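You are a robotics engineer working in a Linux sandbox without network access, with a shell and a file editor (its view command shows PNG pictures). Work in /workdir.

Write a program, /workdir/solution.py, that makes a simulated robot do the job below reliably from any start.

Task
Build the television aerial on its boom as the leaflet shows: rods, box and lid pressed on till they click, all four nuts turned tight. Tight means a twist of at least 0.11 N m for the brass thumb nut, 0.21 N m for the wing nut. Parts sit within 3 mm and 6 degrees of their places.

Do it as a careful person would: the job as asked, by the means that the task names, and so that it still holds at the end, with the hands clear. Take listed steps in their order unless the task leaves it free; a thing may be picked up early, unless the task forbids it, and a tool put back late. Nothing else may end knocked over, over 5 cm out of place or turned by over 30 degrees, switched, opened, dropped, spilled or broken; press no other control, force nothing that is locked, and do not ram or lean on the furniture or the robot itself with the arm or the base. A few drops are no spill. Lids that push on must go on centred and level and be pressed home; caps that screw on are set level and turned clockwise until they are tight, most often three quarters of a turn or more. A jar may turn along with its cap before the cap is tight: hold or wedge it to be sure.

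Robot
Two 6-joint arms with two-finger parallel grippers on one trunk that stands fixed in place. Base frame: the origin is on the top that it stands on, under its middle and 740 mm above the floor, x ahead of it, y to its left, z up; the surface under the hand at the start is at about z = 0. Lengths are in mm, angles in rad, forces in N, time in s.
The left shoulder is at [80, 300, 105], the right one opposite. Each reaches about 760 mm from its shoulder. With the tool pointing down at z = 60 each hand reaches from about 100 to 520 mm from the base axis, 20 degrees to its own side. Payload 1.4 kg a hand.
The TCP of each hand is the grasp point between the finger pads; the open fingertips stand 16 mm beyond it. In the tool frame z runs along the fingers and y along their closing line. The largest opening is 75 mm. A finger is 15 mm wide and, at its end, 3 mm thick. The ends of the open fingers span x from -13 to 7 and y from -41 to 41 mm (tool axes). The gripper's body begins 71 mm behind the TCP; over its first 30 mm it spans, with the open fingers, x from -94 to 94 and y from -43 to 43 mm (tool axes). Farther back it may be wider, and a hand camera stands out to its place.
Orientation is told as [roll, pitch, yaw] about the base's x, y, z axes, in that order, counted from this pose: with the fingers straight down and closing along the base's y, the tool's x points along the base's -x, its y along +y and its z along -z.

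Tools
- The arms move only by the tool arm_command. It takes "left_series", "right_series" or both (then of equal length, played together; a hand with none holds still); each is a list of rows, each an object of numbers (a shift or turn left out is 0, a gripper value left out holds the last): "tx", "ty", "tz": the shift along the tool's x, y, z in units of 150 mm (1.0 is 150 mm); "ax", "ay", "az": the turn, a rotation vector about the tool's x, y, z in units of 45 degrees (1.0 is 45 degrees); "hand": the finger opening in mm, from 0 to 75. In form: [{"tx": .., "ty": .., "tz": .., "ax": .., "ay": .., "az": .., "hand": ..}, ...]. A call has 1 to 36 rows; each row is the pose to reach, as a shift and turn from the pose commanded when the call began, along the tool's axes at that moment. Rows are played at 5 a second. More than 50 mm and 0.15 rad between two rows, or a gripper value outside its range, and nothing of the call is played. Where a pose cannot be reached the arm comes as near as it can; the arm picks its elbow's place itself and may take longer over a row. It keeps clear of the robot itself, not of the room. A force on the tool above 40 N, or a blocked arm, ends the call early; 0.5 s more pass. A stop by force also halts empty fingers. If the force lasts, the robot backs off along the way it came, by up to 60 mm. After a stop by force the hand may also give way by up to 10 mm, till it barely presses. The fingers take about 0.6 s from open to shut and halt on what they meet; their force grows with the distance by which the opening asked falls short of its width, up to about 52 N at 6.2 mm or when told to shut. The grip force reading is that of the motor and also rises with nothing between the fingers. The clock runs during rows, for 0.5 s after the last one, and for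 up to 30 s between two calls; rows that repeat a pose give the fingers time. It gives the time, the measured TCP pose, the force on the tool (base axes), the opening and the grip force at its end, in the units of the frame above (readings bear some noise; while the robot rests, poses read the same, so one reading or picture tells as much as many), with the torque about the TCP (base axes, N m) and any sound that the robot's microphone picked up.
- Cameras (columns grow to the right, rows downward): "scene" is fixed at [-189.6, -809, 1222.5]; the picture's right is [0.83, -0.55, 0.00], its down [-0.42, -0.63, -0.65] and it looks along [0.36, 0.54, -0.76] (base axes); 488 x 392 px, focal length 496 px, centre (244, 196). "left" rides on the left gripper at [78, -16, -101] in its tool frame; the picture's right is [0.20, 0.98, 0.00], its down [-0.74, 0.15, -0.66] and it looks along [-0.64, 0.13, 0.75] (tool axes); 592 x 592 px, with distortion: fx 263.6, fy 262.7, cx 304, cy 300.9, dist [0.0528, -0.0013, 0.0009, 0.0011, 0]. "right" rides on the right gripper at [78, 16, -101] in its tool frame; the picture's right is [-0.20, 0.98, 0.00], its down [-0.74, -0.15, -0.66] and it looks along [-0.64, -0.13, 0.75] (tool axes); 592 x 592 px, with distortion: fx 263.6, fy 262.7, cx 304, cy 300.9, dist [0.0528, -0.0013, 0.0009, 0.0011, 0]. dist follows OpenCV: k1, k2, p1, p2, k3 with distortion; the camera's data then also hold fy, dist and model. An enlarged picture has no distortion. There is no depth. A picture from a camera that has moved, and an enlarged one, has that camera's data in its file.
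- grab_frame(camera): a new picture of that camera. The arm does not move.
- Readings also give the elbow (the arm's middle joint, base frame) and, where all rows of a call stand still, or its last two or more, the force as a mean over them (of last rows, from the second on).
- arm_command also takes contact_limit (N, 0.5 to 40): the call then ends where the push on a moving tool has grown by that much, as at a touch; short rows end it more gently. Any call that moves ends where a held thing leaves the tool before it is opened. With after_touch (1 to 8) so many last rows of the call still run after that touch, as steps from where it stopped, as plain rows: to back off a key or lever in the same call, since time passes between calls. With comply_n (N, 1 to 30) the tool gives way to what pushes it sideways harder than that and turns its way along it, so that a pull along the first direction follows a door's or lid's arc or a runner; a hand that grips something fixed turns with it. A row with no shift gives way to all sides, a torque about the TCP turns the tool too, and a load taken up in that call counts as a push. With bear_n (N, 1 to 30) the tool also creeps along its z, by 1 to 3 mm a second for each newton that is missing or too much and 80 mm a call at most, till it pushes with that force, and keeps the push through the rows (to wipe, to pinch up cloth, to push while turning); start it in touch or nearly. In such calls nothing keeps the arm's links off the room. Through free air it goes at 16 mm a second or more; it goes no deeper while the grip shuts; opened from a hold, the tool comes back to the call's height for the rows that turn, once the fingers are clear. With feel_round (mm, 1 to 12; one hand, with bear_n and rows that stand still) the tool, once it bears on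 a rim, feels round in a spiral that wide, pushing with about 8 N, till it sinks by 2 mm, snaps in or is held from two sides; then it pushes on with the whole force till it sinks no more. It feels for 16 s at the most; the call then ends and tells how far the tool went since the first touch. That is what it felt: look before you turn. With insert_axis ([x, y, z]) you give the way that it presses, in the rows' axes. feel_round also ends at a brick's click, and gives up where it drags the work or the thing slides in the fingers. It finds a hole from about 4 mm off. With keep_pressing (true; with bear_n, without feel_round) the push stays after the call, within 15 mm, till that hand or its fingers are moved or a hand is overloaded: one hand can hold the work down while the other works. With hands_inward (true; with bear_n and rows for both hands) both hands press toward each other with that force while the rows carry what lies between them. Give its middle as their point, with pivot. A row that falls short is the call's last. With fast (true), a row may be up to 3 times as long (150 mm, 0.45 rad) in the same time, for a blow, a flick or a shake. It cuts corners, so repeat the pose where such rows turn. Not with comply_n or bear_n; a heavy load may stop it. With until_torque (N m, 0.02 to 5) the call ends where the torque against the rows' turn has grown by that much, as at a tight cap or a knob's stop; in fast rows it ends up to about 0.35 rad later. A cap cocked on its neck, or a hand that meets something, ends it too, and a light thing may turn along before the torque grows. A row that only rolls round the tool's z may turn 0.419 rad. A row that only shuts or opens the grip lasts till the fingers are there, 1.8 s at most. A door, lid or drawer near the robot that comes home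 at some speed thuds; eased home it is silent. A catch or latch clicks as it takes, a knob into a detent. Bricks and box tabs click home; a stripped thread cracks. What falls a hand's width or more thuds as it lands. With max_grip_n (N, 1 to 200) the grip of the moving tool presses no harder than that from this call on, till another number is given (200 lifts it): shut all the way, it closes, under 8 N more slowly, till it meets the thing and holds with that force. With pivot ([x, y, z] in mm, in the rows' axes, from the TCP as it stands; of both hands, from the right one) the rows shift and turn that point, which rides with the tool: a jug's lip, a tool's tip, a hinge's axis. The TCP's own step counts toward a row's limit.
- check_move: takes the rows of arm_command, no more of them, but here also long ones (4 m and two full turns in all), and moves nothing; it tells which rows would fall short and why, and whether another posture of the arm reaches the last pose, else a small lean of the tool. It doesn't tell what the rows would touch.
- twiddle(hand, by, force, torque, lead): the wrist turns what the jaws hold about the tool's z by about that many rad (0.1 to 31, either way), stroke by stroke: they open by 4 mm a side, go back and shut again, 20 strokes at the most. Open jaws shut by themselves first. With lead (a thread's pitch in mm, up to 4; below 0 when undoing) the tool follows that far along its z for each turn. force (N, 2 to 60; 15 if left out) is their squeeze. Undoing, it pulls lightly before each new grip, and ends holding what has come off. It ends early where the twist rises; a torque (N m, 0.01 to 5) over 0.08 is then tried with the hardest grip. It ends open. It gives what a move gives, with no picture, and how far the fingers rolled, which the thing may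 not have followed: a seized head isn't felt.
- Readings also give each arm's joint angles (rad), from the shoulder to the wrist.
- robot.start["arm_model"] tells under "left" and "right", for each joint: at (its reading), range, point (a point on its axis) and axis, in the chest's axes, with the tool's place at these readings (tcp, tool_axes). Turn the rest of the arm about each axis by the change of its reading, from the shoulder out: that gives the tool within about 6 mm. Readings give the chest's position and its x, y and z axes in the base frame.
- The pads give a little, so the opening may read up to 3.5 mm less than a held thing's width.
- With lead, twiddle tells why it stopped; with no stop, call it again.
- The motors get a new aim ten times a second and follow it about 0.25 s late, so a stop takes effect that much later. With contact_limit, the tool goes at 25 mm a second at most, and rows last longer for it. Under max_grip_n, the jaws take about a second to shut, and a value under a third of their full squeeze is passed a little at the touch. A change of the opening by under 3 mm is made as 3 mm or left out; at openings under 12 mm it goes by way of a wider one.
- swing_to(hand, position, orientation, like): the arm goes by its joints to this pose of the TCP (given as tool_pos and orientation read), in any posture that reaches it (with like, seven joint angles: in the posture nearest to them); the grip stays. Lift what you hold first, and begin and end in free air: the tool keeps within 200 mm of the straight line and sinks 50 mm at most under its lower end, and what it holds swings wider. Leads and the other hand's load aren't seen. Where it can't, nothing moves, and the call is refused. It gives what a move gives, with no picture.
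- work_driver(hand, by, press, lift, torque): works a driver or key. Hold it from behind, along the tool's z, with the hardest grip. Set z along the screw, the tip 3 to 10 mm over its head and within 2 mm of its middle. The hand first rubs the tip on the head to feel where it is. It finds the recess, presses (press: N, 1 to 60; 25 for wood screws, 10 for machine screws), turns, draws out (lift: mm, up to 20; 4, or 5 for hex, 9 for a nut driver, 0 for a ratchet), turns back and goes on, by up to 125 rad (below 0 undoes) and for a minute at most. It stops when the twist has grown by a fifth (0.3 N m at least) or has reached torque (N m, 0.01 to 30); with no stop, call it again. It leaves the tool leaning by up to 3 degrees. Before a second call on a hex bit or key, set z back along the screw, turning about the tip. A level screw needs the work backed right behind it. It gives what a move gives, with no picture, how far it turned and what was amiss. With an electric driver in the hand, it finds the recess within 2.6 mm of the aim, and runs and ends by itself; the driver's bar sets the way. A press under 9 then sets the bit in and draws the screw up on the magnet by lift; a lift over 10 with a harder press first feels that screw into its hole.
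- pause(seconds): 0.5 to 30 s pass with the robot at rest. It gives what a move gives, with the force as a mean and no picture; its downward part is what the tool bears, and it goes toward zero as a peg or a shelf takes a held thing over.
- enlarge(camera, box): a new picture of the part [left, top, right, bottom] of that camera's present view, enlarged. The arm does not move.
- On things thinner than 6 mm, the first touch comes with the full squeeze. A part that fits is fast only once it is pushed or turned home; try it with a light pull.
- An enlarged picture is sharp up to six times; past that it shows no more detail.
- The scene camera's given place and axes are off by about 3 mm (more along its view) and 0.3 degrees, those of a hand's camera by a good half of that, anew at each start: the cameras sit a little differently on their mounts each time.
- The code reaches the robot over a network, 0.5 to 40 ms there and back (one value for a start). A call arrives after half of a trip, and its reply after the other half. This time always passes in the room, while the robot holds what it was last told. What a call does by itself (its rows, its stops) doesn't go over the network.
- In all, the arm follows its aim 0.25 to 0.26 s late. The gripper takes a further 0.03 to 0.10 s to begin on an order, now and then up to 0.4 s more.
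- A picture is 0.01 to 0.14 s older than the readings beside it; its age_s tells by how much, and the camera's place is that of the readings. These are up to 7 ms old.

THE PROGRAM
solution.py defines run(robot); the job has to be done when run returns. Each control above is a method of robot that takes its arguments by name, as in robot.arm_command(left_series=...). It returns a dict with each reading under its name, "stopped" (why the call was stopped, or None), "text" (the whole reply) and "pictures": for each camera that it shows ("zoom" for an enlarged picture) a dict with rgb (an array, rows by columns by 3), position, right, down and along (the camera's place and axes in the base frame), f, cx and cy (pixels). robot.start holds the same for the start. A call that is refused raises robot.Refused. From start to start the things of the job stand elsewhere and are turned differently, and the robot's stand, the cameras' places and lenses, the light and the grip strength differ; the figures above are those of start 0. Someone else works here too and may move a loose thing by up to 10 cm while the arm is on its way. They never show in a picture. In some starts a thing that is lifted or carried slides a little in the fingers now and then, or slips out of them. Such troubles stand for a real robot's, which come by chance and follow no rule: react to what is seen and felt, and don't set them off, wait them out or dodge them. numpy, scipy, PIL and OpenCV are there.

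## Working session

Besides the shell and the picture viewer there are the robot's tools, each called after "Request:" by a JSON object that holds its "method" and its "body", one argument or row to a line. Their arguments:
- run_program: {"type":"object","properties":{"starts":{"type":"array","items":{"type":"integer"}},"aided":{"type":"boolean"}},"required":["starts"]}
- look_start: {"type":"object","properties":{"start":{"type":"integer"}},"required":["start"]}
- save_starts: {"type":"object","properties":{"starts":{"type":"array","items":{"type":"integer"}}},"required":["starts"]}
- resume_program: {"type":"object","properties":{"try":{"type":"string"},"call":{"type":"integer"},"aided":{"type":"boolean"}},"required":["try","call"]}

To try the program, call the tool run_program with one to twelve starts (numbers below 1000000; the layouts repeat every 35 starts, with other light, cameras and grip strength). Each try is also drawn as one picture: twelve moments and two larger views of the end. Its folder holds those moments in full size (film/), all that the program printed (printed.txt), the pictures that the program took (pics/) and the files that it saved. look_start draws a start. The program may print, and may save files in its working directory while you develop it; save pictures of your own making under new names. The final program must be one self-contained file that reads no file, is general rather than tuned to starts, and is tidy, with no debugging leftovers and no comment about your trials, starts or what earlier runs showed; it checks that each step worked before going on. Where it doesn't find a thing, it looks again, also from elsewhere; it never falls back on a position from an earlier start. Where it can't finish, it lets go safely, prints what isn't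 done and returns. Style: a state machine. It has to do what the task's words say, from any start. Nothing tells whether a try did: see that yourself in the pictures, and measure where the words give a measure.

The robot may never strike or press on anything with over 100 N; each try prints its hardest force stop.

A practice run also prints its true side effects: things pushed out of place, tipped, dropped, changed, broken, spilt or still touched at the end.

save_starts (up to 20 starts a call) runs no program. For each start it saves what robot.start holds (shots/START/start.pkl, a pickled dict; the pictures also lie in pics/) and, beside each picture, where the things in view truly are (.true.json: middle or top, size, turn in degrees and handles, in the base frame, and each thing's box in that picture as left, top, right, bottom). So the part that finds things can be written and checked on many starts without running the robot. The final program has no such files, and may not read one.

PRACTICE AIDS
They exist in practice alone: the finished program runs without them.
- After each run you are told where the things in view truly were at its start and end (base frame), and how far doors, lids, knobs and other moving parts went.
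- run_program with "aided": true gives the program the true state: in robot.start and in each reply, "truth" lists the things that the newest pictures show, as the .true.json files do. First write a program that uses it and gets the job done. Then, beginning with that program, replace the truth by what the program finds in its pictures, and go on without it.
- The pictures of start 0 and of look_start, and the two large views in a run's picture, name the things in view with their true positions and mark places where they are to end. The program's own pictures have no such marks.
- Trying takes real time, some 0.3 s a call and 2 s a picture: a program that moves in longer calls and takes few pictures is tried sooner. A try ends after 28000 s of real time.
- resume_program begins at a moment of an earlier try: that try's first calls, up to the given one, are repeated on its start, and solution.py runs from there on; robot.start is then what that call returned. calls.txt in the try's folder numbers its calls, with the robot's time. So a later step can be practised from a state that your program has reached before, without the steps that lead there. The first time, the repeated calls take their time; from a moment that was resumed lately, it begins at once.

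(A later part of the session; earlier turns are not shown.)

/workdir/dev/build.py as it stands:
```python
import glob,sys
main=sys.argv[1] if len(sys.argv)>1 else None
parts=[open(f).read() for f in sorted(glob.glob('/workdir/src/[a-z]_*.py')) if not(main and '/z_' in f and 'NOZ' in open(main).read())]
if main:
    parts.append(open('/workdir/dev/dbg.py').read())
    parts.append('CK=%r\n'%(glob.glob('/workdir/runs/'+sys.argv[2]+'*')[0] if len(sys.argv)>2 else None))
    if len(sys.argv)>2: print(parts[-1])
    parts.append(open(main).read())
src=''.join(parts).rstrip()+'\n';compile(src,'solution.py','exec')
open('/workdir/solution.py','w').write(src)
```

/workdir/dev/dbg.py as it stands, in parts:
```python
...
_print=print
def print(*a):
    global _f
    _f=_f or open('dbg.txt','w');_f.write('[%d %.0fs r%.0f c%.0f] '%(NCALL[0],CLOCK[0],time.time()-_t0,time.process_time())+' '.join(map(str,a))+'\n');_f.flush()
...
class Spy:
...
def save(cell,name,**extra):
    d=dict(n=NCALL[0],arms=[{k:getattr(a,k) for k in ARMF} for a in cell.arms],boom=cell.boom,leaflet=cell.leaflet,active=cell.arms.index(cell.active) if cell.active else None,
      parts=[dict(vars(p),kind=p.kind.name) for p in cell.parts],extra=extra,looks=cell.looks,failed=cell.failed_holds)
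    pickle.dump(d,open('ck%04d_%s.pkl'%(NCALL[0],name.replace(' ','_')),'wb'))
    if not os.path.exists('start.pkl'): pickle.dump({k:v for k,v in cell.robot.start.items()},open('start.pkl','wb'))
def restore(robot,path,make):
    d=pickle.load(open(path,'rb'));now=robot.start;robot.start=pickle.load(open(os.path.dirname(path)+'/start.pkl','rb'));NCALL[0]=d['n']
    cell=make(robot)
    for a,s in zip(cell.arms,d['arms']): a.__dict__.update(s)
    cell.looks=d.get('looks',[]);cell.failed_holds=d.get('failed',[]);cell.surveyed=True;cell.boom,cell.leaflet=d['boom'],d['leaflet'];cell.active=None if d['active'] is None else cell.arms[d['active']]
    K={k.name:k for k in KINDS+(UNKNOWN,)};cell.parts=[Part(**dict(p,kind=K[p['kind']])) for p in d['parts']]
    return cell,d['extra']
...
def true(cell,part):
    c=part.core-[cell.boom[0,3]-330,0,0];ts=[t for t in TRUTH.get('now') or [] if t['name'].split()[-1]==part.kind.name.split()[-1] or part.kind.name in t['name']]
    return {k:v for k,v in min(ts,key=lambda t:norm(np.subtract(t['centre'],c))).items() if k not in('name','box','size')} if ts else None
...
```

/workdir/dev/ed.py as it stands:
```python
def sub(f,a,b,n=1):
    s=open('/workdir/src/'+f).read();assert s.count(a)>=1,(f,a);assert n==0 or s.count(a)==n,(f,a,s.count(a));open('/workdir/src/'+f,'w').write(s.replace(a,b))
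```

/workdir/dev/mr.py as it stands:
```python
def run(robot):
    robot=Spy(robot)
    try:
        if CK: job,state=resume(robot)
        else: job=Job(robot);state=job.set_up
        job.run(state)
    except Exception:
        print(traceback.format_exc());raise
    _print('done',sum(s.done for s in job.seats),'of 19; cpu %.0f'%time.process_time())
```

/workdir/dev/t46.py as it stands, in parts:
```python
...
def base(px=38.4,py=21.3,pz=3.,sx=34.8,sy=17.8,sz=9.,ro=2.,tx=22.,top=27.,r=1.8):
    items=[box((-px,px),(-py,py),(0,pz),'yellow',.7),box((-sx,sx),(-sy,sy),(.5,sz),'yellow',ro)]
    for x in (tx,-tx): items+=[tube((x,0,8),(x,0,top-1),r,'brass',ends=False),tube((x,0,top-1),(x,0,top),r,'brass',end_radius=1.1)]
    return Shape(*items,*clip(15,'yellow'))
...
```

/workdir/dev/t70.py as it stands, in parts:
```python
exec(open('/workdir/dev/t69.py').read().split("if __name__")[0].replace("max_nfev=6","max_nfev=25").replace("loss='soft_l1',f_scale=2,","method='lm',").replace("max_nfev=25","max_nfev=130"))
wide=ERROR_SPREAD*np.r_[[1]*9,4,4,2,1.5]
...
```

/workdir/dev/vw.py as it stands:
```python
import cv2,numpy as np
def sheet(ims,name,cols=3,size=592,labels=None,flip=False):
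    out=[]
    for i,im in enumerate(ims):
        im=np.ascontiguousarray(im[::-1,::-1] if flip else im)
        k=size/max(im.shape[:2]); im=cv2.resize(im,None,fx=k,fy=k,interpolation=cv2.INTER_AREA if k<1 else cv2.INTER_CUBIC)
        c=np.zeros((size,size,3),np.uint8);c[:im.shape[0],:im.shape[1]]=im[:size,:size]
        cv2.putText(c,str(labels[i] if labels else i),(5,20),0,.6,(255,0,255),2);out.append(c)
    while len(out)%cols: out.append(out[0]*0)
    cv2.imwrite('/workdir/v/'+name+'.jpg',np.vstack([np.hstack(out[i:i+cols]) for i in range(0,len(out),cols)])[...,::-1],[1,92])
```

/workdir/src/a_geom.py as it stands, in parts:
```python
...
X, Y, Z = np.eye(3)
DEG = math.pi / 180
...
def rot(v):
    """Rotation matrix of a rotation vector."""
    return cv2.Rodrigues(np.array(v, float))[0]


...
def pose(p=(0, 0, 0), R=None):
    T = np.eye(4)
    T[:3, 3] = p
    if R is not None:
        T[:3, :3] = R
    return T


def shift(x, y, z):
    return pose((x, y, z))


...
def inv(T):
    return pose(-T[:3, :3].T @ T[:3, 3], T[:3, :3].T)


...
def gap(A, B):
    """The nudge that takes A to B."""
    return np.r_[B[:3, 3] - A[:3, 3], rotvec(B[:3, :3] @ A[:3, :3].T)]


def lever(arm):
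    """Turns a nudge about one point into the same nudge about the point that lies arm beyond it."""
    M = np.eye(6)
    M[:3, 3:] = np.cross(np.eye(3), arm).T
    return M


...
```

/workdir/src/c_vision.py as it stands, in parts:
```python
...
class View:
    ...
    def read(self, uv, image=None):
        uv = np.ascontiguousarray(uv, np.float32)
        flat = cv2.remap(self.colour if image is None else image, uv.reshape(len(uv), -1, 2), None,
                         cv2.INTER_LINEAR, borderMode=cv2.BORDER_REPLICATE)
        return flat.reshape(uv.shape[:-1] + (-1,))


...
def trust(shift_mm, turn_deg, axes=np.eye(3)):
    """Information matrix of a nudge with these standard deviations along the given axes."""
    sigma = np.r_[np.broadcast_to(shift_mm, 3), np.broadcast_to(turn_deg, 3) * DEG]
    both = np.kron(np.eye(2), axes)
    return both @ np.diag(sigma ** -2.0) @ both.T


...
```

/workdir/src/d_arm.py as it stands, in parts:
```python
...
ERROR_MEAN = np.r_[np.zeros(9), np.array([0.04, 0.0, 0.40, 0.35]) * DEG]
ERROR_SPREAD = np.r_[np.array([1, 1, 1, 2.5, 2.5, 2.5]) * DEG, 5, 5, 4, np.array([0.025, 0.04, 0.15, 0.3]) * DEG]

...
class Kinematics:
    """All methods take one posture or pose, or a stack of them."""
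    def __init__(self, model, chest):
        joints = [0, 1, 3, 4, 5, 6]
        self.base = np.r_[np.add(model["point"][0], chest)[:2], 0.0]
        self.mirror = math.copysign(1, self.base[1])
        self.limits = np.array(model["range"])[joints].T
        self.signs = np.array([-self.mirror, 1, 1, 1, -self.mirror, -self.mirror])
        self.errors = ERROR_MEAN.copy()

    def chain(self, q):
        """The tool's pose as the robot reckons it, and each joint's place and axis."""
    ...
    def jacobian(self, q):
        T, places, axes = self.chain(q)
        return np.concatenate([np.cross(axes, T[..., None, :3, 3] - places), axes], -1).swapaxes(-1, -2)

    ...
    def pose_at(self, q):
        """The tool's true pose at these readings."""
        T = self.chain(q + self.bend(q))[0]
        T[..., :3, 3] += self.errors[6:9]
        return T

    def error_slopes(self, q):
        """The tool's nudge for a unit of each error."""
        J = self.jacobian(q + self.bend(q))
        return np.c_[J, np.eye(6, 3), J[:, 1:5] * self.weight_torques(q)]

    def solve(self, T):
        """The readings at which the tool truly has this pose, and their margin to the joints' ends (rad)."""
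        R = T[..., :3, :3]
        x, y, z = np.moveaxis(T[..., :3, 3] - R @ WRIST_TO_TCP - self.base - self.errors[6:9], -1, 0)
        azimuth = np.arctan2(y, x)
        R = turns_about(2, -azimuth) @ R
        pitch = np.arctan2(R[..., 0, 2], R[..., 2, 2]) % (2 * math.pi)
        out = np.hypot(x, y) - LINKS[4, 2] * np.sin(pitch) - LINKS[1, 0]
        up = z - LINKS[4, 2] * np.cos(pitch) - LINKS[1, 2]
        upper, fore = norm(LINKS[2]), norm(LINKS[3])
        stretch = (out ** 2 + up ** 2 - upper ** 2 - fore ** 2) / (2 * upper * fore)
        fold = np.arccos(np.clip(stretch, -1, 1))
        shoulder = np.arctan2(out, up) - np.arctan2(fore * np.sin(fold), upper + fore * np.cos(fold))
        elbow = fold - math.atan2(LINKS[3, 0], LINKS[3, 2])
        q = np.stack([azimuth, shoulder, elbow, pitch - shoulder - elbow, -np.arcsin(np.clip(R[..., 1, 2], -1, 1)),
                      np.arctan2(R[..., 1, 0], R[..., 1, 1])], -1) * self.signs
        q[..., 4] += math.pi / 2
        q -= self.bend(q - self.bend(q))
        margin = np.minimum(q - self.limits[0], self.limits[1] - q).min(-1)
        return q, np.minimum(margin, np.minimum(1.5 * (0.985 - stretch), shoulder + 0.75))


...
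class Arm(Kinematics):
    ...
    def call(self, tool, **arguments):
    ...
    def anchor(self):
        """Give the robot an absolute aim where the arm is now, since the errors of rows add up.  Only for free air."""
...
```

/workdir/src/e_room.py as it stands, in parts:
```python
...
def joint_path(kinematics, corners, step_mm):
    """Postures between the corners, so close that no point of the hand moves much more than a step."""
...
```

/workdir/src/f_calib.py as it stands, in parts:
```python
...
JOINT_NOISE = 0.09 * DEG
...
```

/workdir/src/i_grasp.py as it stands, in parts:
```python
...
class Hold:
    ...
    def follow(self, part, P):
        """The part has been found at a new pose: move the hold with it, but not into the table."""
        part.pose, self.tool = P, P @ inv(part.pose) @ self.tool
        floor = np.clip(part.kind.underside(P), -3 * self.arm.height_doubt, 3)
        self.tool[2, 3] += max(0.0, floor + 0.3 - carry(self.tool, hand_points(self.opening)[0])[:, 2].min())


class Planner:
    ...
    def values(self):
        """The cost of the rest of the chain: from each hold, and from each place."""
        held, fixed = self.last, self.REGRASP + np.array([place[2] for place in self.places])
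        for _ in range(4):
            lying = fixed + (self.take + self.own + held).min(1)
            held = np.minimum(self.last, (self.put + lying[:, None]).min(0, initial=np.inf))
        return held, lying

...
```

```bash
cd /workdir/dev && grep -l cal035 *.py; sed -n 60,80p env.py; cat $(grep -l "dump.*cal035" *.py | head -1); sed -n 1,58p ../src/f_calib.py | grep -n "JOINT_NOISE"
```

```text
t68.py
t69.py
    files=sorted(glob.glob(d+'/pics/*.png'),key=lambda f:int(os.path.basename(f).split('_')[0]))
    return dict(zip(calls[::-1],files[::-1]))
def pic(run,n):
    f=_pics(run).get(n)
    if not f: return None
    d=json.load(open(f[:-3]+'json'));d['rgb']=cv2.imread(f)[...,::-1];return View(d)
def ckbefore(run,n):
    fs=sorted(glob.glob('/workdir/runs/%s/ck*'%run));f=[x for x in fs if int(os.path.basename(x)[2:6])<=n] or fs[:1]
    return f[-1][len('/workdir/runs/'):]
def calview(cell,run,n,side=None):
    """picture of call n with the calibrated pose; sets the arm's state"""
    v=pic(run,n);f=_pics(run)[n];name=os.path.basename(f).split('_')[1][:-4]
    if side is None: side=name if name!='zoom' else None
    arms=[a for a in cell.arms if side in(None,a.side)]
    if len(arms)>1 and cell.active: arms=[cell.active]
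    arm=arms[0];st=cell.robot.start;keep=arm.errors;arm.errors=np.zeros(13)
    q0=np.array(st[arm.side+'_joint angles'])[[0,1,3,4,5,6]];given=inv(arm.chain(q0)[0])@View(st['pictures'][arm.side]).pose
    q=arm.solve(v.pose@inv(given))[0];arm.errors=keep;arm.q=q;arm.pose=arm.pose_at(q);v.pose=arm.pose@arm.mount
    return v,arm
exec(open('/workdir/dev/env.py').read())
import re
out={}
for d in sorted(glob.glob('/workdir/runs/035*')):
    run=os.path.basename(d)+'/';run=run[:-1]
    _pics.cache_clear()
    glob_=glob.glob
    cell=offline(ckbefore(run,0));log=open(d+'/dbg.txt').read().split('\n')
    calls=[int(l.split()[0]) for l in open(d+'/calls.txt') if 'enlarge' in l or 'grab_frame' in l]
    files=sorted(glob.glob(d+'/pics/*.png'),key=lambda f:int(os.path.basename(f).split('_')[0]))
    P=dict(zip(calls[::-1],files[::-1]));_p=_pics;_pics=lambda r:P
    end=int([l for l in log if '> survey' in l][0][1:].split()[0]);S=[];F=[]
    for n in sorted(P):
        name=os.path.basename(P[n]).split('_')[1][:-4]
        if n<=end and name in('left','right'):
            v,arm=calview(cell,run,n,name)
            f=seek(BOOM,cell.boom,v,np.linalg.inv(trust(3,.7)),[(gripper(75),arm.pose)])
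            if f.score>.55 and f.seen>150: S.append((name,arm.q.copy(),inv(arm.pose)@f.pose,np.linalg.inv(f.info+.02*trust(3,.7))))
    side=None;pick=False
    for l in log:
        m=re.search(r'chain .* cost \S+ (left|right)',l);side=m[1] if m else side
        if '> ' in l: pick='> pick' in l
        m=re.search(r'^\[(\d+).*floor (\S+) score (\S+)',l)
        if m and pick and int(m[1]) in P and float(m[3])>.7:
            v,arm=calview(cell,run,int(m[1]),side);F.append((side,arm.q.copy(),carry(arm.pose,(0,0,26))[2]-float(m[2])))
    _pics=_p
    out[run]=(cell.robot.start['arm_model'],cell.robot.start['chest position'],cell.boom,S,F);print(run,len(S),len(F),[a.errors[9:]/DEG for a in cell.arms])
pickle.dump(out,open('/workdir/dev/cal035.pkl','wb'))
5:JOINT_NOISE = 0.09 * DEG
```

```bash
cd /workdir/dev && export OMP_NUM_THREADS=1 OPENBLAS_NUM_THREADS=1 && sed 's/035/037/g' t68.py > t78.py && time python t78.py | cut -c1-40 | tr '\n' ';' ; cat t69.py; cat ../runs/037_start11/*.json 2>/dev/null | head -3; ls ../runs/037_start11 | grep -v "^ck\|^d[0-9]"; python - <<'E'
import json,glob
for f in glob.glob('/workdir/shots/11/pics/*scene*.true.json'):
    d=json.load(open(f));d=d if isinstance(d,list) else d['things']
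    print([(t['name'],t['centre']) for t in d if 'rod' not in t['name'] and 'nut' not in t['name']])
E
```

```text
037_start0 17 47 [array([0.05, 0.  , 0.3;037_start10 47 33 [array([ 0.07, -0.01, ;037_start11 17 41 [array([ 0.08, -0.01, ;037_start12 17 42 [array([0.06, 0.01, 0.;037_start13 17 12 [array([0.05, 0.  , 0.;037_start15 17 38 [array([ 0.06, -0.01, ;037_start17 17 22 [array([0.06, 0.01, 0.;037_start19 17 41 [array([ 0.06, -0.01, ;037_start3 17 40 [array([0.04, 0.01, 0.4;037_start6 17 23 [array([0.06, 0.01, 0.4;037_start7 17 3 [array([ 0.05, -0.  ,  0;037_start9 17 0 [array([ 0.06,  0.  ,  0;exec(open('/workdir/dev/env.py').read())
from scipy.optimize import least_squares
D=pickle.load(open('/workdir/dev/cal035.pkl','rb'))
L0=LINKS.copy()
def solve(item,mean,spread,use_floor,links=(0,0)):
    LINKS[:]=L0;LINKS[2,2]+=links[0];LINKS[3,2]+=links[1]
    model,chest,boom,S,F=item;K={s:Kinematics(model[s],chest) for s in('left','right')}
    def setx(x):
        K['left'].errors,K['right'].errors=x[:13],x[13:26];return pose((*x[26:28],0),rot(Z*x[28]))
    m=np.r_[mean,mean,boom[:2,3],math.atan2(boom[1,0],boom[0,0])];sp=np.r_[spread,spread,12,18,.5*DEG];W=[]
    for s,q,seen,cov in S:
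        tb=lever(boom[:3,3]-K[s].pose_at(q)[:3,3]);own=tb@K[s].error_slopes(q)
        W.append(np.linalg.cholesky(np.linalg.inv(cov+JOINT_NOISE**2*own[:,:6]@own[:,:6].T+tb@np.linalg.inv(trust(.3,.05))@tb.T)).T)
    fl=lambda:np.array([carry(K[s].pose_at(q),(0,0,26))[2]-z for s,q,z in F])
    def res(u):
        B=setx(m+u*sp);r=[w@gap(K[s].pose_at(q)@seen,B) for w,(s,q,seen,_) in zip(W,S)]
        return np.r_[u,np.concatenate(r),(fl()+.5)/1.5*use_floor]
    r=least_squares(res,np.zeros(29),loss='soft_l1',f_scale=2,max_nfev=6);x=m+r.x*sp;setx(x)
    R=np.array([np.hypot(*(K[s].pose_at(q)[:2,3]-K[s].base[:2])) for s,q,z in F])
    return x,r.cost,np.c_[R,fl()]
def report(name,*a,**k):
    out=[solve(it,*a,**k) for it in D.values()];X=np.array([o[0][:26] for o in out]).reshape(-1,13);A=np.vstack([o[2] for o in out])
    u=np.r_[[DEG]*6,1,1,1,[DEG]*4]
    print(name,'cost %.0f'%sum(o[1] for o in out),'\n  mean',X.mean(0)/u,'\n  sd  ',X.std(0)/u,'\n  floor',[(round(A[(A[:,0]>a)&(A[:,0]<=b),1].mean(),1),round(A[(A[:,0]>a)&(A[:,0]<=b),1].std(),1)) for a,b in((0,280),(280,400),(400,500),(500,580),(580,800))])
if __name__=='__main__':
    report('now',ERROR_MEAN,ERROR_SPREAD,0)
    wide=ERROR_SPREAD*np.r_[[1]*9,4,4,2,1.5]
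    report('wide+floor',ERROR_MEAN,wide,1)
calls.txt
dbg.txt
film
film.png
pics
printed.txt
solution.py
start.pkl
[('folded dipole', [355.0, 268.0, 20.0]), ('matching board', [426.0, -187.0, 7.0]), ('mast clamp block', [513.0, 412.0, 11.0]), ('mast clamp strap', [709.0, 367.0, 8.0]), ('junction box base', [544.0, 205.0, 19.0])]
real	0m29.015s
user	0m27.668s
sys	0m0.558s
```

```bash
cd /workdir/dev && export OMP_NUM_THREADS=1 OPENBLAS_NUM_THREADS=1 && cat > t79.py <<'E'
exec(open('/workdir/dev/env.py').read())
from scipy.optimize import least_squares
D={**pickle.load(open('/workdir/dev/cal037.pkl','rb')),**{k:v for k,v in pickle.load(open('/workdir/dev/cal035.pkl','rb')).items() if k.split('_')[1] not in('start3','start7','start9','start17','start19')}}
u=np.r_[[DEG]*6,1,1,1,[DEG]*4,1,1,1,[DEG]*3]
def solve(item,spread,use_floor=1):
    model,chest,boom,S,F=item;K={s:Kinematics(model[s],chest) for s in('left','right')};N=19;tool={}
    def setx(x):
        for s,e in zip(K,(x[:N],x[N:2*N])): K[s].errors=e[:13];tool[s]=pose(e[13:16],rot(e[16:19]))
        return shift(330,x[-1],0)
    mean=np.r_[ERROR_MEAN,np.zeros(6)]
    m=np.r_[mean,mean,boom[1,3]];sp=np.r_[spread*u,spread*u,18];W=[]
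    for s,q,seen,cov in S:
        tb=lever(boom[:3,3]-K[s].pose_at(q)[:3,3]);own=tb@K[s].error_slopes(q)
        W.append(np.linalg.cholesky(np.linalg.inv(cov+JOINT_NOISE**2*own[:,:6]@own[:,:6].T+tb@np.linalg.inv(trust(.3,.05))@tb.T)).T)
    Q={s:np.array([q for t,q,z in F if t==s]).reshape(-1,6) for s in K};Zs={s:np.array([z for t,q,z in F if t==s]) for s in K}
    fl=lambda:np.concatenate([(K[s].pose_at(Q[s])@tool[s]@(0,0,26,1))[:,2]-Zs[s] for s in K])
    def res(v):
        B=setx(m+v*sp);r=[w@gap(K[s].pose_at(q)@tool[s]@seen,B) for w,(s,q,seen,_) in zip(W,S)]
        return np.r_[v,np.concatenate(r),(fl()+.5)/1.5*use_floor]
    r=least_squares(res,np.zeros(len(m)),loss='soft_l1',f_scale=2,max_nfev=7);x=m+r.x*sp;setx(x)
    return x[:2*N].reshape(2,N)/u,r.cost-.5*r.x@r.x,fl().std()
if __name__=='__main__':
  for name,sp in (('base',[1.5,1.5,1.5,4,4,4,15,15,15,.05,.05,.2,.3]+[1e-3]*6),('tool',[1.5,1.5,1.5,4,4,4,2,2,2,.05,.05,.2,.3,15,15,15,3,3,.01]),('both',[1.5,1.5,1.5,4,4,4,15,15,15,.05,.05,.2,.3,15,15,15,3,3,.01])):
    out=[solve(it,np.array(sp)) for it in D.values()];X=np.vstack([o[0] for o in out]);np.save('/tmp/%s.npy'%name,X)
    print(name,'cost %.0f'%sum(o[1] for o in out),'floor sd %.2f'%np.nanmean([o[2] for o in out]),'\n mean',X.mean(0),'\n sd  ',X.std(0))
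E
time python t79.py 2>&1 | grep -v Warn
```

```text
  ret = _var(a, axis=axis, dtype=dtype, out=out, ddof=ddof,
  arrmean = um.true_divide(arrmean, div, out=arrmean,
  ret = ret.dtype.type(ret / rcount)
base cost 1897 floor sd 1.88 
 mean [ 0.09 -0.06  0.13  0.38  0.32 -0.11  2.19 -0.05 -0.26  0.04 -0.    0.41  0.35  0.   -0.    0.    0.   -0.    0.  ] 
 sd   [ 0.39  0.27  0.29  2.49  1.36  2.43 10.6   2.52  1.66  0.01  0.01  0.07  0.1   0.    0.    0.    0.    0.    0.  ]
tool cost 4105 floor sd 2.05 
 mean [ 0.01  0.03 -0.14  0.44  0.38 -0.18  0.4  -0.    0.15  0.03 -0.    0.4   0.35  0.47  0.18  1.55  0.02  0.02  0.  ] 
 sd   [1.05 0.38 0.72 2.68 1.41 2.45 3.08 1.03 0.51 0.01 0.   0.04 0.04 1.57 2.15 5.06 0.23 0.24 0.  ]
both cost 1645 floor sd 1.94 
 mean [ 0.03  0.    0.08  0.32  0.35 -0.14  1.49 -0.04  0.63  0.04  0.    0.4   0.35  0.29 -0.1   0.86  0.02 -0.02  0.  ] 
 sd   [0.32 0.23 0.25 2.39 1.34 2.28 9.92 2.35 1.34 0.01 0.   0.03 0.04 1.06 1.17 1.08 0.12 0.15 0.  ]
real	1m4.761s
user	1m4.664s
sys	0m0.069s
```

```bash
cd /workdir/dev && export OMP_NUM_THREADS=1 OPENBLAS_NUM_THREADS=1 && cat > t80.py <<'E'
exec(open('/workdir/dev/t79.py').read().split("if __name__")[0])
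X=np.load('/tmp/base.npy')
for k,side in enumerate(('left','right')):
    A=X[k::2];co=np.linalg.lstsq(np.c_[A[:,:6],np.ones(len(A))],A[:,6:9],rcond=None)[0];print(side,'\n',co.T,'resid',(A[:,6:9]-np.c_[A[:,:6],np.ones(len(A))]@co).std(0))
it=next(iter(D.values()))
for side in('left','right'):
    K=Kinematics(it[0][side],it[1]);print(side,(-K.jacobian(np.array([.009,.44,1.293,1.436,1.559,.01]))[:3]*DEG))
print(np.c_[X[:,:9]].round(1)[:12])
E
python t80.py
```

```text
left 
 [[ 3.25  0.19  5.37  4.01 -1.23  0.07  0.16]
 [ 2.01 -1.78  0.33  0.08 -1.55  0.44  0.35]
 [ 0.54  2.09  3.81 -0.79 -0.01 -0.2  -0.37]] resid [0.83 1.04 0.62]
right 
 [[ 0.46  0.48  5.17  3.95 -0.34  0.02  0.29]
 [-1.17  1.73 -2.91  0.07  1.51 -0.16  0.93]
 [ 0.38  3.07  2.84 -0.7  -0.05  0.04 -0.38]] resid [0.62 1.18 0.51]
left [[ 0.09 -0.34  3.83  4.17 -0.02 -0.  ]
 [ 5.82  0.   -0.03 -0.04 -2.9   0.77]
 [-0.    5.47  3.51 -0.88  0.04 -0.01]]
right [[ 0.09 -0.34  3.83  4.17 -0.02 -0.  ]
 [-5.82 -0.    0.03  0.04  2.9  -0.77]
 [-0.    5.47  3.51 -0.88  0.04 -0.01]]
[[  0.5  -0.2  -0.2  -2.9   1.7   1.2 -13.5  -1.9   0.7]
 [  0.4  -0.   -0.1  -2.5   1.2  -1.6 -11.9   1.4   0.5]
 [  0.7  -0.4   0.2  -4.1   2.2  -0.  -15.6  -1.8   3.5]
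 [ -0.4   0.2   0.3   4.8  -0.6  -0.5  21.2   0.   -2.7]
 [  0.2   0.4   0.3   6.4   2.3   0.6  24.9  -3.6  -4.3]
 [  0.1  -0.3  -0.1  -2.9   0.8  -1.6 -13.2   5.3  -0.4]
 [  0.1  -0.    0.   -0.1   1.3   2.6  -1.2   2.3   0. ]
 [  0.5  -0.1   0.4   4.   -1.2   4.7  18.6  -3.1  -2.2]
 [ -0.4   0.2  -0.3   2.7  -1.3  -4.    8.4   0.1  -3. ]
 [  0.    0.1  -0.2  -1.3  -0.    1.3  -5.6   0.5  -0.1]
 [  0.5  -0.5   0.1  -3.9  -0.5   2.3 -14.1   4.1   0.4]
 [ -0.6  -0.3   0.    2.1  -2.2  -0.9   9.1  -4.4  -2.5]]
```

```bash
cd /workdir && export OMP_NUM_THREADS=1 OPENBLAS_NUM_THREADS=1 && cd dev && cat > t81.py <<'E'
exec(open('/workdir/dev/t69.py').read().split("if __name__")[0])
D={**pickle.load(open('/workdir/dev/cal037.pkl','rb')),**{k:v for k,v in pickle.load(open('/workdir/dev/cal035.pkl','rb')).items() if k.split('_')[1] not in('start3','start7','start9','start17','start19')}}
def report(name,*a,**k):
    out=[solve(it,*a,**k) for it in D.values()];X=np.array([o[0][:26] for o in out]).reshape(-1,13);A=np.vstack([o[2].reshape(-1,2) for o in out])
    u=np.r_[[DEG]*6,1,1,1,[DEG]*4];B=np.array([o[0][26:] for o in out])
    print(name,'cost %.0f'%sum(o[1] for o in out),'boom x %.1f %.1f yaw %.2f'%(B[:,0].mean(),B[:,0].std(),B[:,2].std()/DEG),'\n  mean',X.mean(0)/u,'\n  sd  ',X.std(0)/u,'\n  floor',*['%.1f/%.1f'%(A[(A[:,0]>a)&(A[:,0]<=b),1].mean(),A[(A[:,0]>a)&(A[:,0]<=b),1].std()) for a,b in((0,280),(280,400),(400,500),(500,580),(580,800))],flush=True)
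if __name__=='__main__':
    exec(sys.argv[1])
E
python t81.py "report('old',ERROR_MEAN,ERROR_SPREAD,0)"; cd .. && python - <<'E'
exec(open('dev/ed.py').read())
sub('d_arm.py','''        self.errors = ERROR_MEAN.copy()
''','''        self.home = np.array(model["at"])[joints]
        self.errors = ERROR_MEAN.copy()

    @property
    def foot_shift(self):
        """The readings are trued to the TCP's place in the home posture: the arm's foot is off by what the joint zeros do there."""
        read, true = self.chain(self.home + np.outer((0, 1), self.errors[:6]))[0][:, :3, 3]
        return self.errors[6:9] + read - true
''')
sub('d_arm.py','''T[..., :3, 3] += self.errors[6:9]''','''T[..., :3, 3] += self.foot_shift''')
sub('d_arm.py','''self.base - self.errors[6:9]''','''self.base - self.foot_shift''')
sub('d_arm.py','''        return np.c_[J, np.eye(6, 3), J[:, 1:5]''','''        at_home = np.eye(6, 3) @ self.jacobian(self.home + self.errors[:6])[:3]
        return np.c_[J - at_home, np.eye(6, 3), J[:, 1:5]''')
E
cd dev; python t81.py "
report('new',ERROR_MEAN,np.r_[np.array([.5,.4,.4,2.8,2,2.8])*DEG,2,2,1.5,ERROR_SPREAD[9:]],0)
report('new+floor',ERROR_MEAN,np.r_[np.array([.5,.4,.4,2.8,2,2.8])*DEG,3,3,3,ERROR_SPREAD[9:]*2],1)"
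```

```text
old cost 2852 boom x 327.5 6.7 yaw 0.55 
  mean [ 0.1   0.06  0.07  0.37  0.32 -0.05  0.    0.01  0.23  0.04  0.    0.4   0.35] 
  sd   [0.7  0.3  0.29 2.21 1.29 2.23 4.18 1.95 0.68 0.   0.   0.03 0.05] 
  floor 1.4/1.3 0.3/2.3 -1.0/2.6 -2.1/2.7 -4.8/3.2
new cost 2798 boom x 329.4 1.6 yaw 0.15 
  mean [ 0.09  0.05  0.05  0.33  0.33 -0.06 -0.03  0.    0.12  0.04  0.    0.4   0.35] 
  sd   [0.24 0.15 0.1  2.58 1.31 2.35 0.5  0.9  0.32 0.01 0.01 0.03 0.06] 
  floor 1.2/1.4 0.4/2.2 -1.2/2.3 -2.2/2.4 -4.6/3.0
new+floor cost 3332 boom x 329.5 1.9 yaw 0.23 
  mean [ 0.08  0.01  0.05  0.36  0.33 -0.05 -0.06  0.01  0.1   0.04  0.01  0.4   0.34] 
  sd   [0.21 0.11 0.1  2.51 1.32 2.36 0.74 1.11 0.54 0.01 0.02 0.09 0.15] 
  floor 0.9/1.2 0.1/2.1 -1.2/2.2 -2.1/2.3 -4.5/2.5
```

```bash
cd /workdir && export OMP_NUM_THREADS=1 OPENBLAS_NUM_THREADS=1 && python - <<'E'
exec(open('dev/ed.py').read())
sub('d_arm.py','''ERROR_SPREAD = np.r_[np.array([1, 1, 1, 2.5, 2.5, 2.5]) * DEG, 5, 5, 4,''','''ERROR_SPREAD = np.r_[np.array([0.5, 0.4, 0.4, 3, 2.5, 3]) * DEG, 2, 2, 1.5,''')
E
cd dev; cat > t77.py <<'E'
from env import *
import re
for f in sorted(glob.glob('/workdir/runs/03[57]_*/ck*')):
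    d=pickle.load(open(f,'rb'))
    for a in d['arms']:
        if np.abs(a['aim']-a['motors']).max()>.06: print(f[14:44],a['motors'],((a['aim']-a['motors'])*1e3).round(),'zero4 %.1f'%(a['errors'][3]/DEG),a['force'])
E
python t77.py | head -30; sed -n 161,174p ../runs/037_start11/calls.txt | tr '\n' ';'
```

```text
035_start1/ck1668_choose_rod.p [ 1.68 -0.51  2.45  1.31  2.05 -1.23] [ 375. -114.  214. -256.   34. -357.] zero4 0.7 [ 0.1 -1.4 -0.9]
035_start1/ck1882_look_round_r [-1.68 -0.56  2.64  0.79  0.91 -1.12] [ 41.   2.  48. -69. -83.  47.] zero4 0.7 [-0.7  2.8 -1.9]
035_start1/ck1882_recover_rod. [-1.68 -0.56  2.64  0.79  0.91 -1.12] [ 41.   2.  48. -69. -83.  47.] zero4 0.7 [-0.7  2.8 -1.9]
035_start1/ck1897_look_round_r [-2.18 -0.37  2.58  1.11  0.93  1.24] [ 233.    9.  202. -420.  -22.  383.] zero4 0.7 [-1.3  1.   1.6]
035_start1/ck1897_recover_rod. [-2.18 -0.37  2.58  1.11  0.93  1.24] [ 233.    9.  202. -420.  -22.  383.] zero4 0.7 [-1.3  1.   1.6]
035_start1/ck1931_recover_rod. [-1.66 -0.56  2.69  0.69  0.9  -1.09] [ 15.   6.  17. -27. -62.  12.] zero4 0.7 [ 0.5 -0.4 -2.4]
035_start1/ck1932_look_round_r [-1.81 -0.61  2.55  0.96  0.93 -1.27] [ -5.  20.  29. -14. -70. -23.] zero4 0.7 [-0.2 -0.6  0.1]
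035_start1/ck1955_look_round_r [-1.99 -0.38  2.57  1.1   1.06  1.29] [  52.   14.  238. -429. -233.  345.] zero4 0.7 [-2.  -0.3  0.6]
035_start1/ck1955_recover_rod. [-1.99 -0.38  2.57  1.1   1.06  1.29] [  52.   14.  238. -429. -233.  345.] zero4 0.7 [-2.  -0.3  0.6]
035_start1/ck1989_look_round_r [-1.68 -0.56  2.64  0.78  0.89 -1.13] [ 42.   1.  42. -63. -68.  54.] zero4 0.7 [ 0.1  0.3 -1.4]
035_start1/ck1989_recover_rod. [-1.68 -0.56  2.64  0.78  0.89 -1.13] [ 42.   1.  42. -63. -68.  54.] zero4 0.7 [ 0.1  0.3 -1.4]
035_start1/ck2004_look_round_r [-2.18 -0.37  2.57  1.12  0.94  1.25] [ 234.    5.  211. -431.  -26.  381.] zero4 0.7 [-0.6  1.   1.7]
035_start1/ck2004_recover_rod. [-2.18 -0.37  2.57  1.12  0.94  1.25] [ 234.    5.  211. -431.  -26.  381.] zero4 0.7 [-0.6  1.   1.7]
035_start14/ck1358_choose_lid. [-1.79 -0.51  2.44  1.33  1.06  1.31] [ -44.   -2.  156. -122.   12.  -33.] zero4 -2.9 [-0.1  0.8  0.2]
035_start19/ck1656_recover_rod [ 1.26 -0.57  2.74  0.87  2.08 -1.92] [603.   6. -12.  -2.  -2.  11.] zero4 -0.8 [ 0.3 -0.9  0.1]
035_start19/ck1659_recover_rod [ 1.26 -0.57  2.74  0.87  2.08 -1.92] [603.   6. -12.  -2.  -2.  11.] zero4 -0.8 [ 0.9  -0.74 -0.3 ]
035_start19/ck1662_recover_rod [ 1.26 -0.57  2.74  0.87  2.08 -1.92] [603.   6. -12.  -2.  -2.  11.] zero4 -0.8 [ 1.14 -0.71 -0.45]
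035_start19/ck1665_recover_rod [ 1.26 -0.57  2.74  0.87  2.08 -1.92] [602.   6. -12.  -2.  -2.  11.] zero4 -0.8 [ 1.06 -0.54 -0.42]
035_start19/ck1668_recover_rod [ 1.26 -0.57  2.74  0.87  2.08 -1.92] [602.   6. -12.  -2.  -2.  11.] zero4 -0.8 [ 0.94 -0.47 -0.46]
035_start19/ck1671_recover_rod [ 1.26 -0.57  2.74  0.87  2.08 -1.92] [602.   6. -12.  -2.  -2.  11.] zero4 -0.8 [ 0.95 -0.61 -0.32]
035_start19/ck1674_recover_rod [ 1.26 -0.57  2.74  0.87  2.08 -1.92] [602.   6. -12.  -2.  -2.  11.] zero4 -0.8 [ 0.88 -0.59 -0.25]
035_start19/ck1677_recover_rod [ 1.26 -0.57  2.74  0.87  2.08 -1.92] [602.   6. -12.  -2.  -2.  11.] zero4 -0.8 [ 1.15 -0.71 -0.19]
035_start19/ck1680_recover_rod [ 1.26 -0.57  2.74  0.87  2.08 -1.92] [602.   6. -12.  -2.  -2.  11.] zero4 -0.8 [ 0.8  -0.37 -0.3 ]
035_start19/ck1683_recover_rod [ 1.26 -0.57  2.74  0.87  2.08 -1.92] [602.   6. -12.  -2.  -2.  11.] zero4 -0.8 [ 0.91 -0.89  0.07]
035_start5/ck1499_choose_box_b [1.12 0.4  1.46 1.3  1.54 1.09] [  3. -16.  64. -44.   7.   3.] zero4 0.2 [1.1 0.2 0. ]
035_start5/ck1993_recover_box_ [0.59 0.5  1.48 1.3  1.55 0.56] [  -5.  -26.   60. -124.   35.   -5.] zero4 0.2 [-6.7 -3.3 -2.8]
035_start5/ck2002_choose_box_b [1.1  0.47 1.39 1.36 1.51 1.05] [  7. -32.  77. -48.   7.  12.] zero4 0.2 [2.3 2.3 1.2]
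035_start5/ck3088_look_round_r [-2.03 -0.47  2.63  1.16  0.95  1.23] [ 253.   12.  216. -408.  -31.  356.] zero4 0.2 [-1.   0.5  0.8]
035_start5/ck3088_recover_rod. [-2.03 -0.47  2.63  1.16  0.95  1.23] [ 253.   12.  216. -408.  -31.  356.] zero4 0.2 [-1.   0.5  0.8]
035_start5/ck3123_look_round_r [-0.83 -0.04  2.22  1.51  1.29  0.69] [  41.  -36.  227. -162. -101.   41.] zero4 0.2 [-2.1  1.7 -0.5]
161 313.7 s grab_frame;162 317.0 s swing_to;163 321.6 s arm_command;164 322.4 s swing_to;165 324.0 s arm_command;166 324.8 s swing_to;167 326.4 s arm_command;168 326.4 s grab_frame;169 328.1 s swing_to;170 329.8 s arm_command;171 330.6 s swing_to;172 331.8 s arm_command;173 331.8 s grab_frame;174 335.6 s swing_to;
```

```bash
cd /workdir/dev && export OMP_NUM_THREADS=1 OPENBLAS_NUM_THREADS=1 && python t77.py | grep ^037 | cut -c5- | sed 's/  */ /g' | head -20
```

```text
start11/ck0168_choose_clam [-0.25 0.96 0.54 1.26 1.53 -0.21] [ 0. 18. -24. 242. 1. 1.] zero4 8.5 [-1.3 -0.5 -2.9]
```

```bash
cd /workdir/dev && export OMP_NUM_THREADS=1 OPENBLAS_NUM_THREADS=1 && cat > t82.py <<'E'
from env import *
D={**pickle.load(open('/workdir/dev/cal035.pkl','rb')),**pickle.load(open('/workdir/dev/cal037.pkl','rb'))}
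for r,it in D.items():
    if '037' not in r and r[4:] not in('start4','start16'): continue
    cks=[pickle.load(open(f,'rb')) for f in sorted(glob.glob('/workdir/runs/%s/ck*'%r))]
    for k,s in enumerate(('left','right')):
        Q=np.array([d['arms'][k]['motors'] for d in cks]+[x[1] for x in it[3]+it[4] if x[0]==s]);z=cks[0]['arms'][k]['errors'][3]/DEG
        if abs(z)>3: print(r,s,'zero4 %.1f'%z,'home',np.array(it[0][s]['at'])[[0,1,3,4,5,6]],'range',it[0][s]['range'][4],'top q4',np.sort(Q[:,3])[-5:],'roll',Q[np.argsort(Q[:,3])[-5:],5])
E
python t82.py | sed 's/  */ /g'
```

```text
035_start16 left zero4 3.5 home [0.01 0.44 1.32 1.39 1.56 0.01] range [-1.53589, 1.53589] top q4 [1.44 1.45 1.46 1.46 1.47] roll [1.28 1.38 1.19 0.99 1.1 ]
035_start4 right zero4 5.8 home [ 0.01 0.44 1.29 1.41 1.56 -0. ] range [-1.53589, 1.53589] top q4 [1.46 1.46 1.46 1.49 1.49] roll [-1.19 0.94 0.29 -1.25 -1.2 ]
037_start0 left zero4 -3.2 home [0.01 0.44 1.29 1.44 1.56 0.01] range [-1.53589, 1.53589] top q4 [1.45 1.45 1.45 1.46 1.48] roll [-0.62 0.5 0.7 1.12 0.61]
037_start10 left zero4 -3.9 home [0.01 0.44 1.33 1.39 1.56 0.01] range [-1.53589, 1.53589] top q4 [1.41 1.42 1.43 1.48 1.49] roll [-0.05 -1.09 1.41 0.75 0.71]
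037_start10 right zero4 4.8 home [0.01 0.45 1.29 1.41 1.56 0.01] range [-1.53589, 1.53589] top q4 [1.44 1.44 1.45 1.46 1.48] roll [-1.38 -0.42 0.88 0.82 1.12]
037_start11 left zero4 8.5 home [0.01 0.44 1.38 1.33 1.56 0.01] range [-1.53589, 1.53589] top q4 [1.29 1.33 1.39 1.43 1.48] roll [-0.69 1.64 0.75 0.31 0.08]
037_start12 right zero4 4.0 home [ 0.01 0.45 1.29 1.41 1.56 -0. ] range [-1.53589, 1.53589] top q4 [1.39 1.42 1.42 1.42 1.46] roll [-0.71 0.86 0.85 -1.1 1.26]
037_start15 left zero4 -3.1 home [0.01 0.44 1.3 1.41 1.56 0.01] range [-1.53589, 1.53589] top q4 [1.43 1.43 1.43 1.48 1.49] roll [0.8 0.25 0.76 0.49 1.09]
037_start19 left zero4 4.6 home [0.01 0.44 1.33 1.37 1.56 0.01] range [-1.53589, 1.53589] top q4 [1.36 1.4 1.42 1.45 1.47] roll [-1.9 -0.99 0.77 0.87 0.75]
037_start7 right zero4 -3.2 home [0.01 0.45 1.27 1.46 1.56 0.01] range [-1.53589, 1.53589] top q4 [1.2 1.2 1.2 1.2 1.41] roll [ 0.01 0.01 0.01 0.01 -0.7 ]
```

```bash
cd /workdir && cat > solution.py <<'E'
import numpy as np, cv2
def run(robot):
    r=robot.grab_frame(camera="scene");p=r["pictures"]["scene"]
    print({k:v for k,v in r.items() if k.startswith("left")})
    c=np.array([p["right"],p["down"],p["along"]])@(np.array([480,420,150])-p["position"]);u,v=p["f"]*c[:2]/c[2]+(p["cx"],p["cy"])
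    z=robot.enlarge(camera="scene",box=[int(max(u-60,0)),int(max(v-60,0)),int(u+60),int(v+60)])
    cv2.imwrite("scene_zoom.jpg",z["pictures"]["zoom"]["rgb"][...,::-1])
E
```

```text
(no output)
```

Request:
{"method": "resume_program", "body": {
  "try": "037_start11",
  "call": 167,
  "aided": true
}}

```text
start 11: the program ran to its end; ended at 326 s after 2 calls; force stops 1, the hardest at 40 N; side effects: none; picture: runs/038_start11/film.png
truly, at the start (base frame, mm): folded dipole middle [355.0, 268.0, 20.0], turned -90.0 degrees; matching board middle [426.0, -187.0, 7.0], turned -56.0 degrees; mast clamp block middle [513.0, 412.0, 11.0], turned -177.0 degrees; mast clamp strap middle [709.0, 367.0, 8.0], turned -21.0 degrees; short aerial rod middle [145.0, -492.0, 8.0], turned 94.0 degrees; short aerial rod middle [207.0, -229.0, 8.0], turned 168.0 degrees; short aerial rod middle [378.0, -489.0, 8.0], turned -152.0 degrees; short aerial rod middle [600.0, -425.0, 8.0], turned -117.0 degrees; short aerial rod middle [451.0, -324.0, 8.0], turned 11.0 degrees; short aerial rod middle [599.0, -577.0, 8.0], turned -171.0 degrees; short aerial rod middle [507.0, -177.0, 8.0], turned -176.0 degrees; short aerial rod middle [650.0, -354.0, 8.0], turned 88.0 degrees; long reflector rod middle [496.0, 347.0, 8.0], turned 84.0 degrees; junction box base middle [544.0, 205.0, 19.0], turned -141.0 degrees; brass thumb nut middle [456.0, -25.0, 9.0], turned 138.0 degrees; brass thumb nut middle [402.0, -104.0, 9.0], turned 28.0 degrees
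truly, at the end (base frame, mm): folded dipole middle [355.0, 268.0, 20.0], turned -90.0 degrees; matching board middle [426.0, -187.0, 7.0], turned -56.0 degrees; mast clamp block middle [513.0, 412.0, 11.0], turned -177.0 degrees; mast clamp strap middle [709.0, 367.0, 8.0], turned -21.0 degrees; short aerial rod middle [145.0, -492.0, 8.0], turned 94.0 degrees; short aerial rod middle [207.0, -229.0, 8.0], turned 168.0 degrees; short aerial rod middle [378.0, -489.0, 8.0], turned -152.0 degrees; short aerial rod middle [600.0, -425.0, 8.0], turned -117.0 degrees; short aerial rod middle [451.0, -324.0, 8.0], turned 11.0 degrees; short aerial rod middle [599.0, -577.0, 8.0], turned -171.0 degrees; short aerial rod middle [507.0, -177.0, 8.0], turned -176.0 degrees; short aerial rod middle [650.0, -354.0, 8.0], turned 88.0 degrees; long reflector rod middle [496.0, 347.0, 8.0], turned 84.0 degrees; junction box base middle [544.0, 205.0, 19.0], turned -141.0 degrees; brass thumb nut middle [456.0, -25.0, 9.0], turned 138.0 degrees; brass thumb nut middle [402.0, -104.0, 9.0], turned 28.0 degrees
{}
```

View /workdir/runs/038_start11/scene_zoom.jpg

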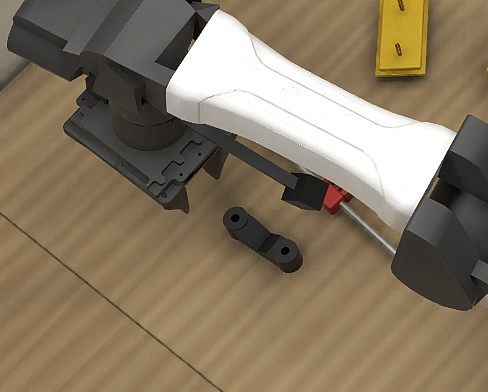

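```bash
cd /workdir && cat > dev/m12.py <<'E'
def run(robot):
    robot=Spy(robot);now=dict(robot.start)
    cell,e=restore(robot,CK,Hands);arm=cell.arms[0]
    def show(t): _print(t,arm.motors,'aim-m',((arm.aim-arm.motors)*1e3).round(),'F',arm.force,'M',arm.reply['left_torque'])
    arm.call('pause',seconds=0.5);show('now')
    arm.anchor();show('anchor');q=arm.q.copy()
    for k in range(1,6):
        s=arm.follow(q+np.eye(6)[3]*0.05*k);show(str(s)[:30])
    _print(arm.reply['text'][:700])
    r=arm.call('enlarge',camera='scene',box=[20,0,200,150]);cv2.imwrite('z.jpg',r['pictures']['zoom']['rgb'][...,::-1])
E
python dev/build.py dev/mr.py >/dev/null; python dev/build.py dev/m12.py 037_start11/ck0168
```

```text
CK='/workdir/runs/037_start11/ck0168_choose_clamp_block.pkl'
```

Request:
{"method": "resume_program", "body": {
  "try": "037_start11",
  "call": 167,
  "aided": true
}}

```text
start 11: the program ran to its end; ended at 334 s after 8 calls; force stops 0; side effects: none; picture: runs/039_start11/film.png
truly, at the start (base frame, mm): folded dipole middle [355.0, 268.0, 20.0], turned -90.0 degrees; matching board middle [426.0, -187.0, 7.0], turned -56.0 degrees; mast clamp block middle [513.0, 412.0, 11.0], turned -177.0 degrees; mast clamp strap middle [709.0, 367.0, 8.0], turned -21.0 degrees; short aerial rod middle [145.0, -492.0, 8.0], turned 94.0 degrees; short aerial rod middle [207.0, -229.0, 8.0], turned 168.0 degrees; short aerial rod middle [378.0, -489.0, 8.0], turned -152.0 degrees; short aerial rod middle [600.0, -425.0, 8.0], turned -117.0 degrees; short aerial rod middle [451.0, -324.0, 8.0], turned 11.0 degrees; short aerial rod middle [599.0, -577.0, 8.0], turned -171.0 degrees; short aerial rod middle [507.0, -177.0, 8.0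], turned -176.0 degrees; short aerial rod middle [650.0, -354.0, 8.0], turned 88.0 degrees; long reflector rod middle [496.0, 347.0, 8.0], turned 84.0 degrees; junction box base middle [544.0, 205.0, 19.0], turned -141.0 degrees; brass thumb nut middle [456.0, -25.0, 9.0], turned 138.0 degrees; brass thumb nut middle [402.0, -104.0, 9.0], turned 28.0 degrees
truly, at the end (base frame, mm): folded dipole middle [355.0, 268.0, 20.0], turned -90.0 degrees; matching board middle [426.0, -187.0, 7.0], turned -56.0 degrees; mast clamp block middle [513.0, 412.0, 11.0], turned -177.0 degrees; mast clamp strap middle [709.0, 367.0, 8.0], turned -21.0 degrees; short aerial rod middle [145.0, -492.0, 8.0], turned 94.0 degrees; short aerial rod middle [207.0, -229.0, 8.0], turned 168.0 degrees; short aerial rod middle [378.0, -489.0, 8.0], turned -152.0 degrees; short aerial rod middle [600.0, -425.0, 8.0], turned -117.0 degrees; short aerial rod middle [451.0, -324.0, 8.0], turned 11.0 degrees; short aerial rod middle [599.0, -577.0, 8.0], turned -171.0 degrees; short aerial rod middle [507.0, -177.0, 8.0], turned -176.0 degrees; short aerial rod middle [650.0, -354.0, 8.0], turned 88.0 degrees; long reflector rod middle [496.0, 347.0, 8.0], turned 84.0 degrees; junction box base middle [544.0, 205.0, 19.0], turned -141.0 degrees; brass thumb nut middle [456.0, -25.0, 9.0], turned 138.0 degrees; brass thumb nut middle [402.0, -104.0, 9.0], turned 28.0 degrees
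now [-0.25  0.96  0.54  1.26  1.53 -0.21] aim-m [  0.  19. -24. 242.   1.   1.] F [-0.71 -0.25 -2.34] M [0.24, -0.91, 0.02]
anchor [-0.25  0.96  0.55  1.24  1.53 -0.21] aim-m [ -4.   4. -11.  21.   3.  -1.] F [3.  1.5 1. ] M [-0.04, -0.01, 0.01]
None [-0.26  0.98  0.53  1.25  1.53 -0.21] aim-m [ -0. -14.  11.  47.   1.   2.] F [6.  1.  0.5] M [0.06, -0.16, 0.05]
None [-0.26  0.96  0.54  1.24  1.53 -0.21] aim-m [  2.   6.  -1. 103.   1.   1.] F [-2.3 -0.6 -2.2] M [0.09, -0.37, 0.02]
None [-0.26  0.96  0.54  1.25  1.54 -0.21] aim-m [ -1.   3.  -1. 149.  -1.  -1.] F [-6.2 -1.7 -4.5] M [0.17, -0.62, 0.0]
None [-0.26  0.96  0.56  1.26  1.54 -0.21] aim-m [  1.  -3. -19. 189.  -0.   2.] F [-7.6 -2.9 -5. ] M [0.21, -0.78, -0.02]
None [-0.26  0.96  0.56  1.27  1.54 -0.21] aim-m [  1.   6. -20. 223.  -0.   1.] F [ 5.7  1.1 -0.2] M [0.2, -0.76, 0.04]
clock: 334.2
left_tool_pos: [561.2, 435.5, 89.4]
left_orientation: [0.044, -0.349, 0.03]
left_contact_force: [5.7, 1.1, -0.2]
left_torque: [0.2, -0.76, 0.04]
left_finger_gap: 32.3
left_gripper_force: 0.0
left_joint angles: [-0.257, 0.956, 0.0, 0.56, 1.274, 1.536, -0.213]
left_elbow: [287.9, 359.9, 256.9]
right_tool_pos: [65.7, -627.2, 287.9]
right_orientation: [-0.004, -0.688, -1.552]
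right_contact_force: [0.8, -0.2, 0.4]
right_torque: [-0.04, -0.01, -0.01]
right_finger_gap: 75.0
right_gripper_force: 0.0
right_joint angles: [-1.552, -0.094, 0.0, 1.346, 1.203, 1.574, 0.0]
right_elbow: [60.0, -295.0, 367.9]
left joints allow a turn about the tool's z of: [1.92, -2.269]
chest position: [-0.1, 0
```

```bash
cd /workdir && cat > dev/m12.py <<'E'
def run(robot):
    robot=Spy(robot);now=dict(robot.start)
    cell,e=restore(robot,CK,Hands);arm=cell.arms[0]
    def show(t): _print(t,arm.motors,'aim-m',((arm.aim-arm.motors)*1e3).round()[1:4],'M',arm.reply['left_torque'][1])
    arm.call('pause',seconds=0.5)
    for q2,q3,roll in((.7,.55,-.21),(.5,1.1,-.21),(.5,1.1,.1),(.5,1.1,1.2),(.5,1.1,-1.2)):
        arm.anchor();q=np.array([-.25,q2,q3,1.1,1.55,roll]);arm.follow(joint_path(arm,[arm.q,q],36))
        q[3]=1.42;s=arm.follow(joint_path(arm,[arm.q,q],20));show(str(s)[:30])
E
python dev/build.py dev/m12.py 037_start11/ck0168
```

```text
CK='/workdir/runs/037_start11/ck0168_choose_clamp_block.pkl'
```

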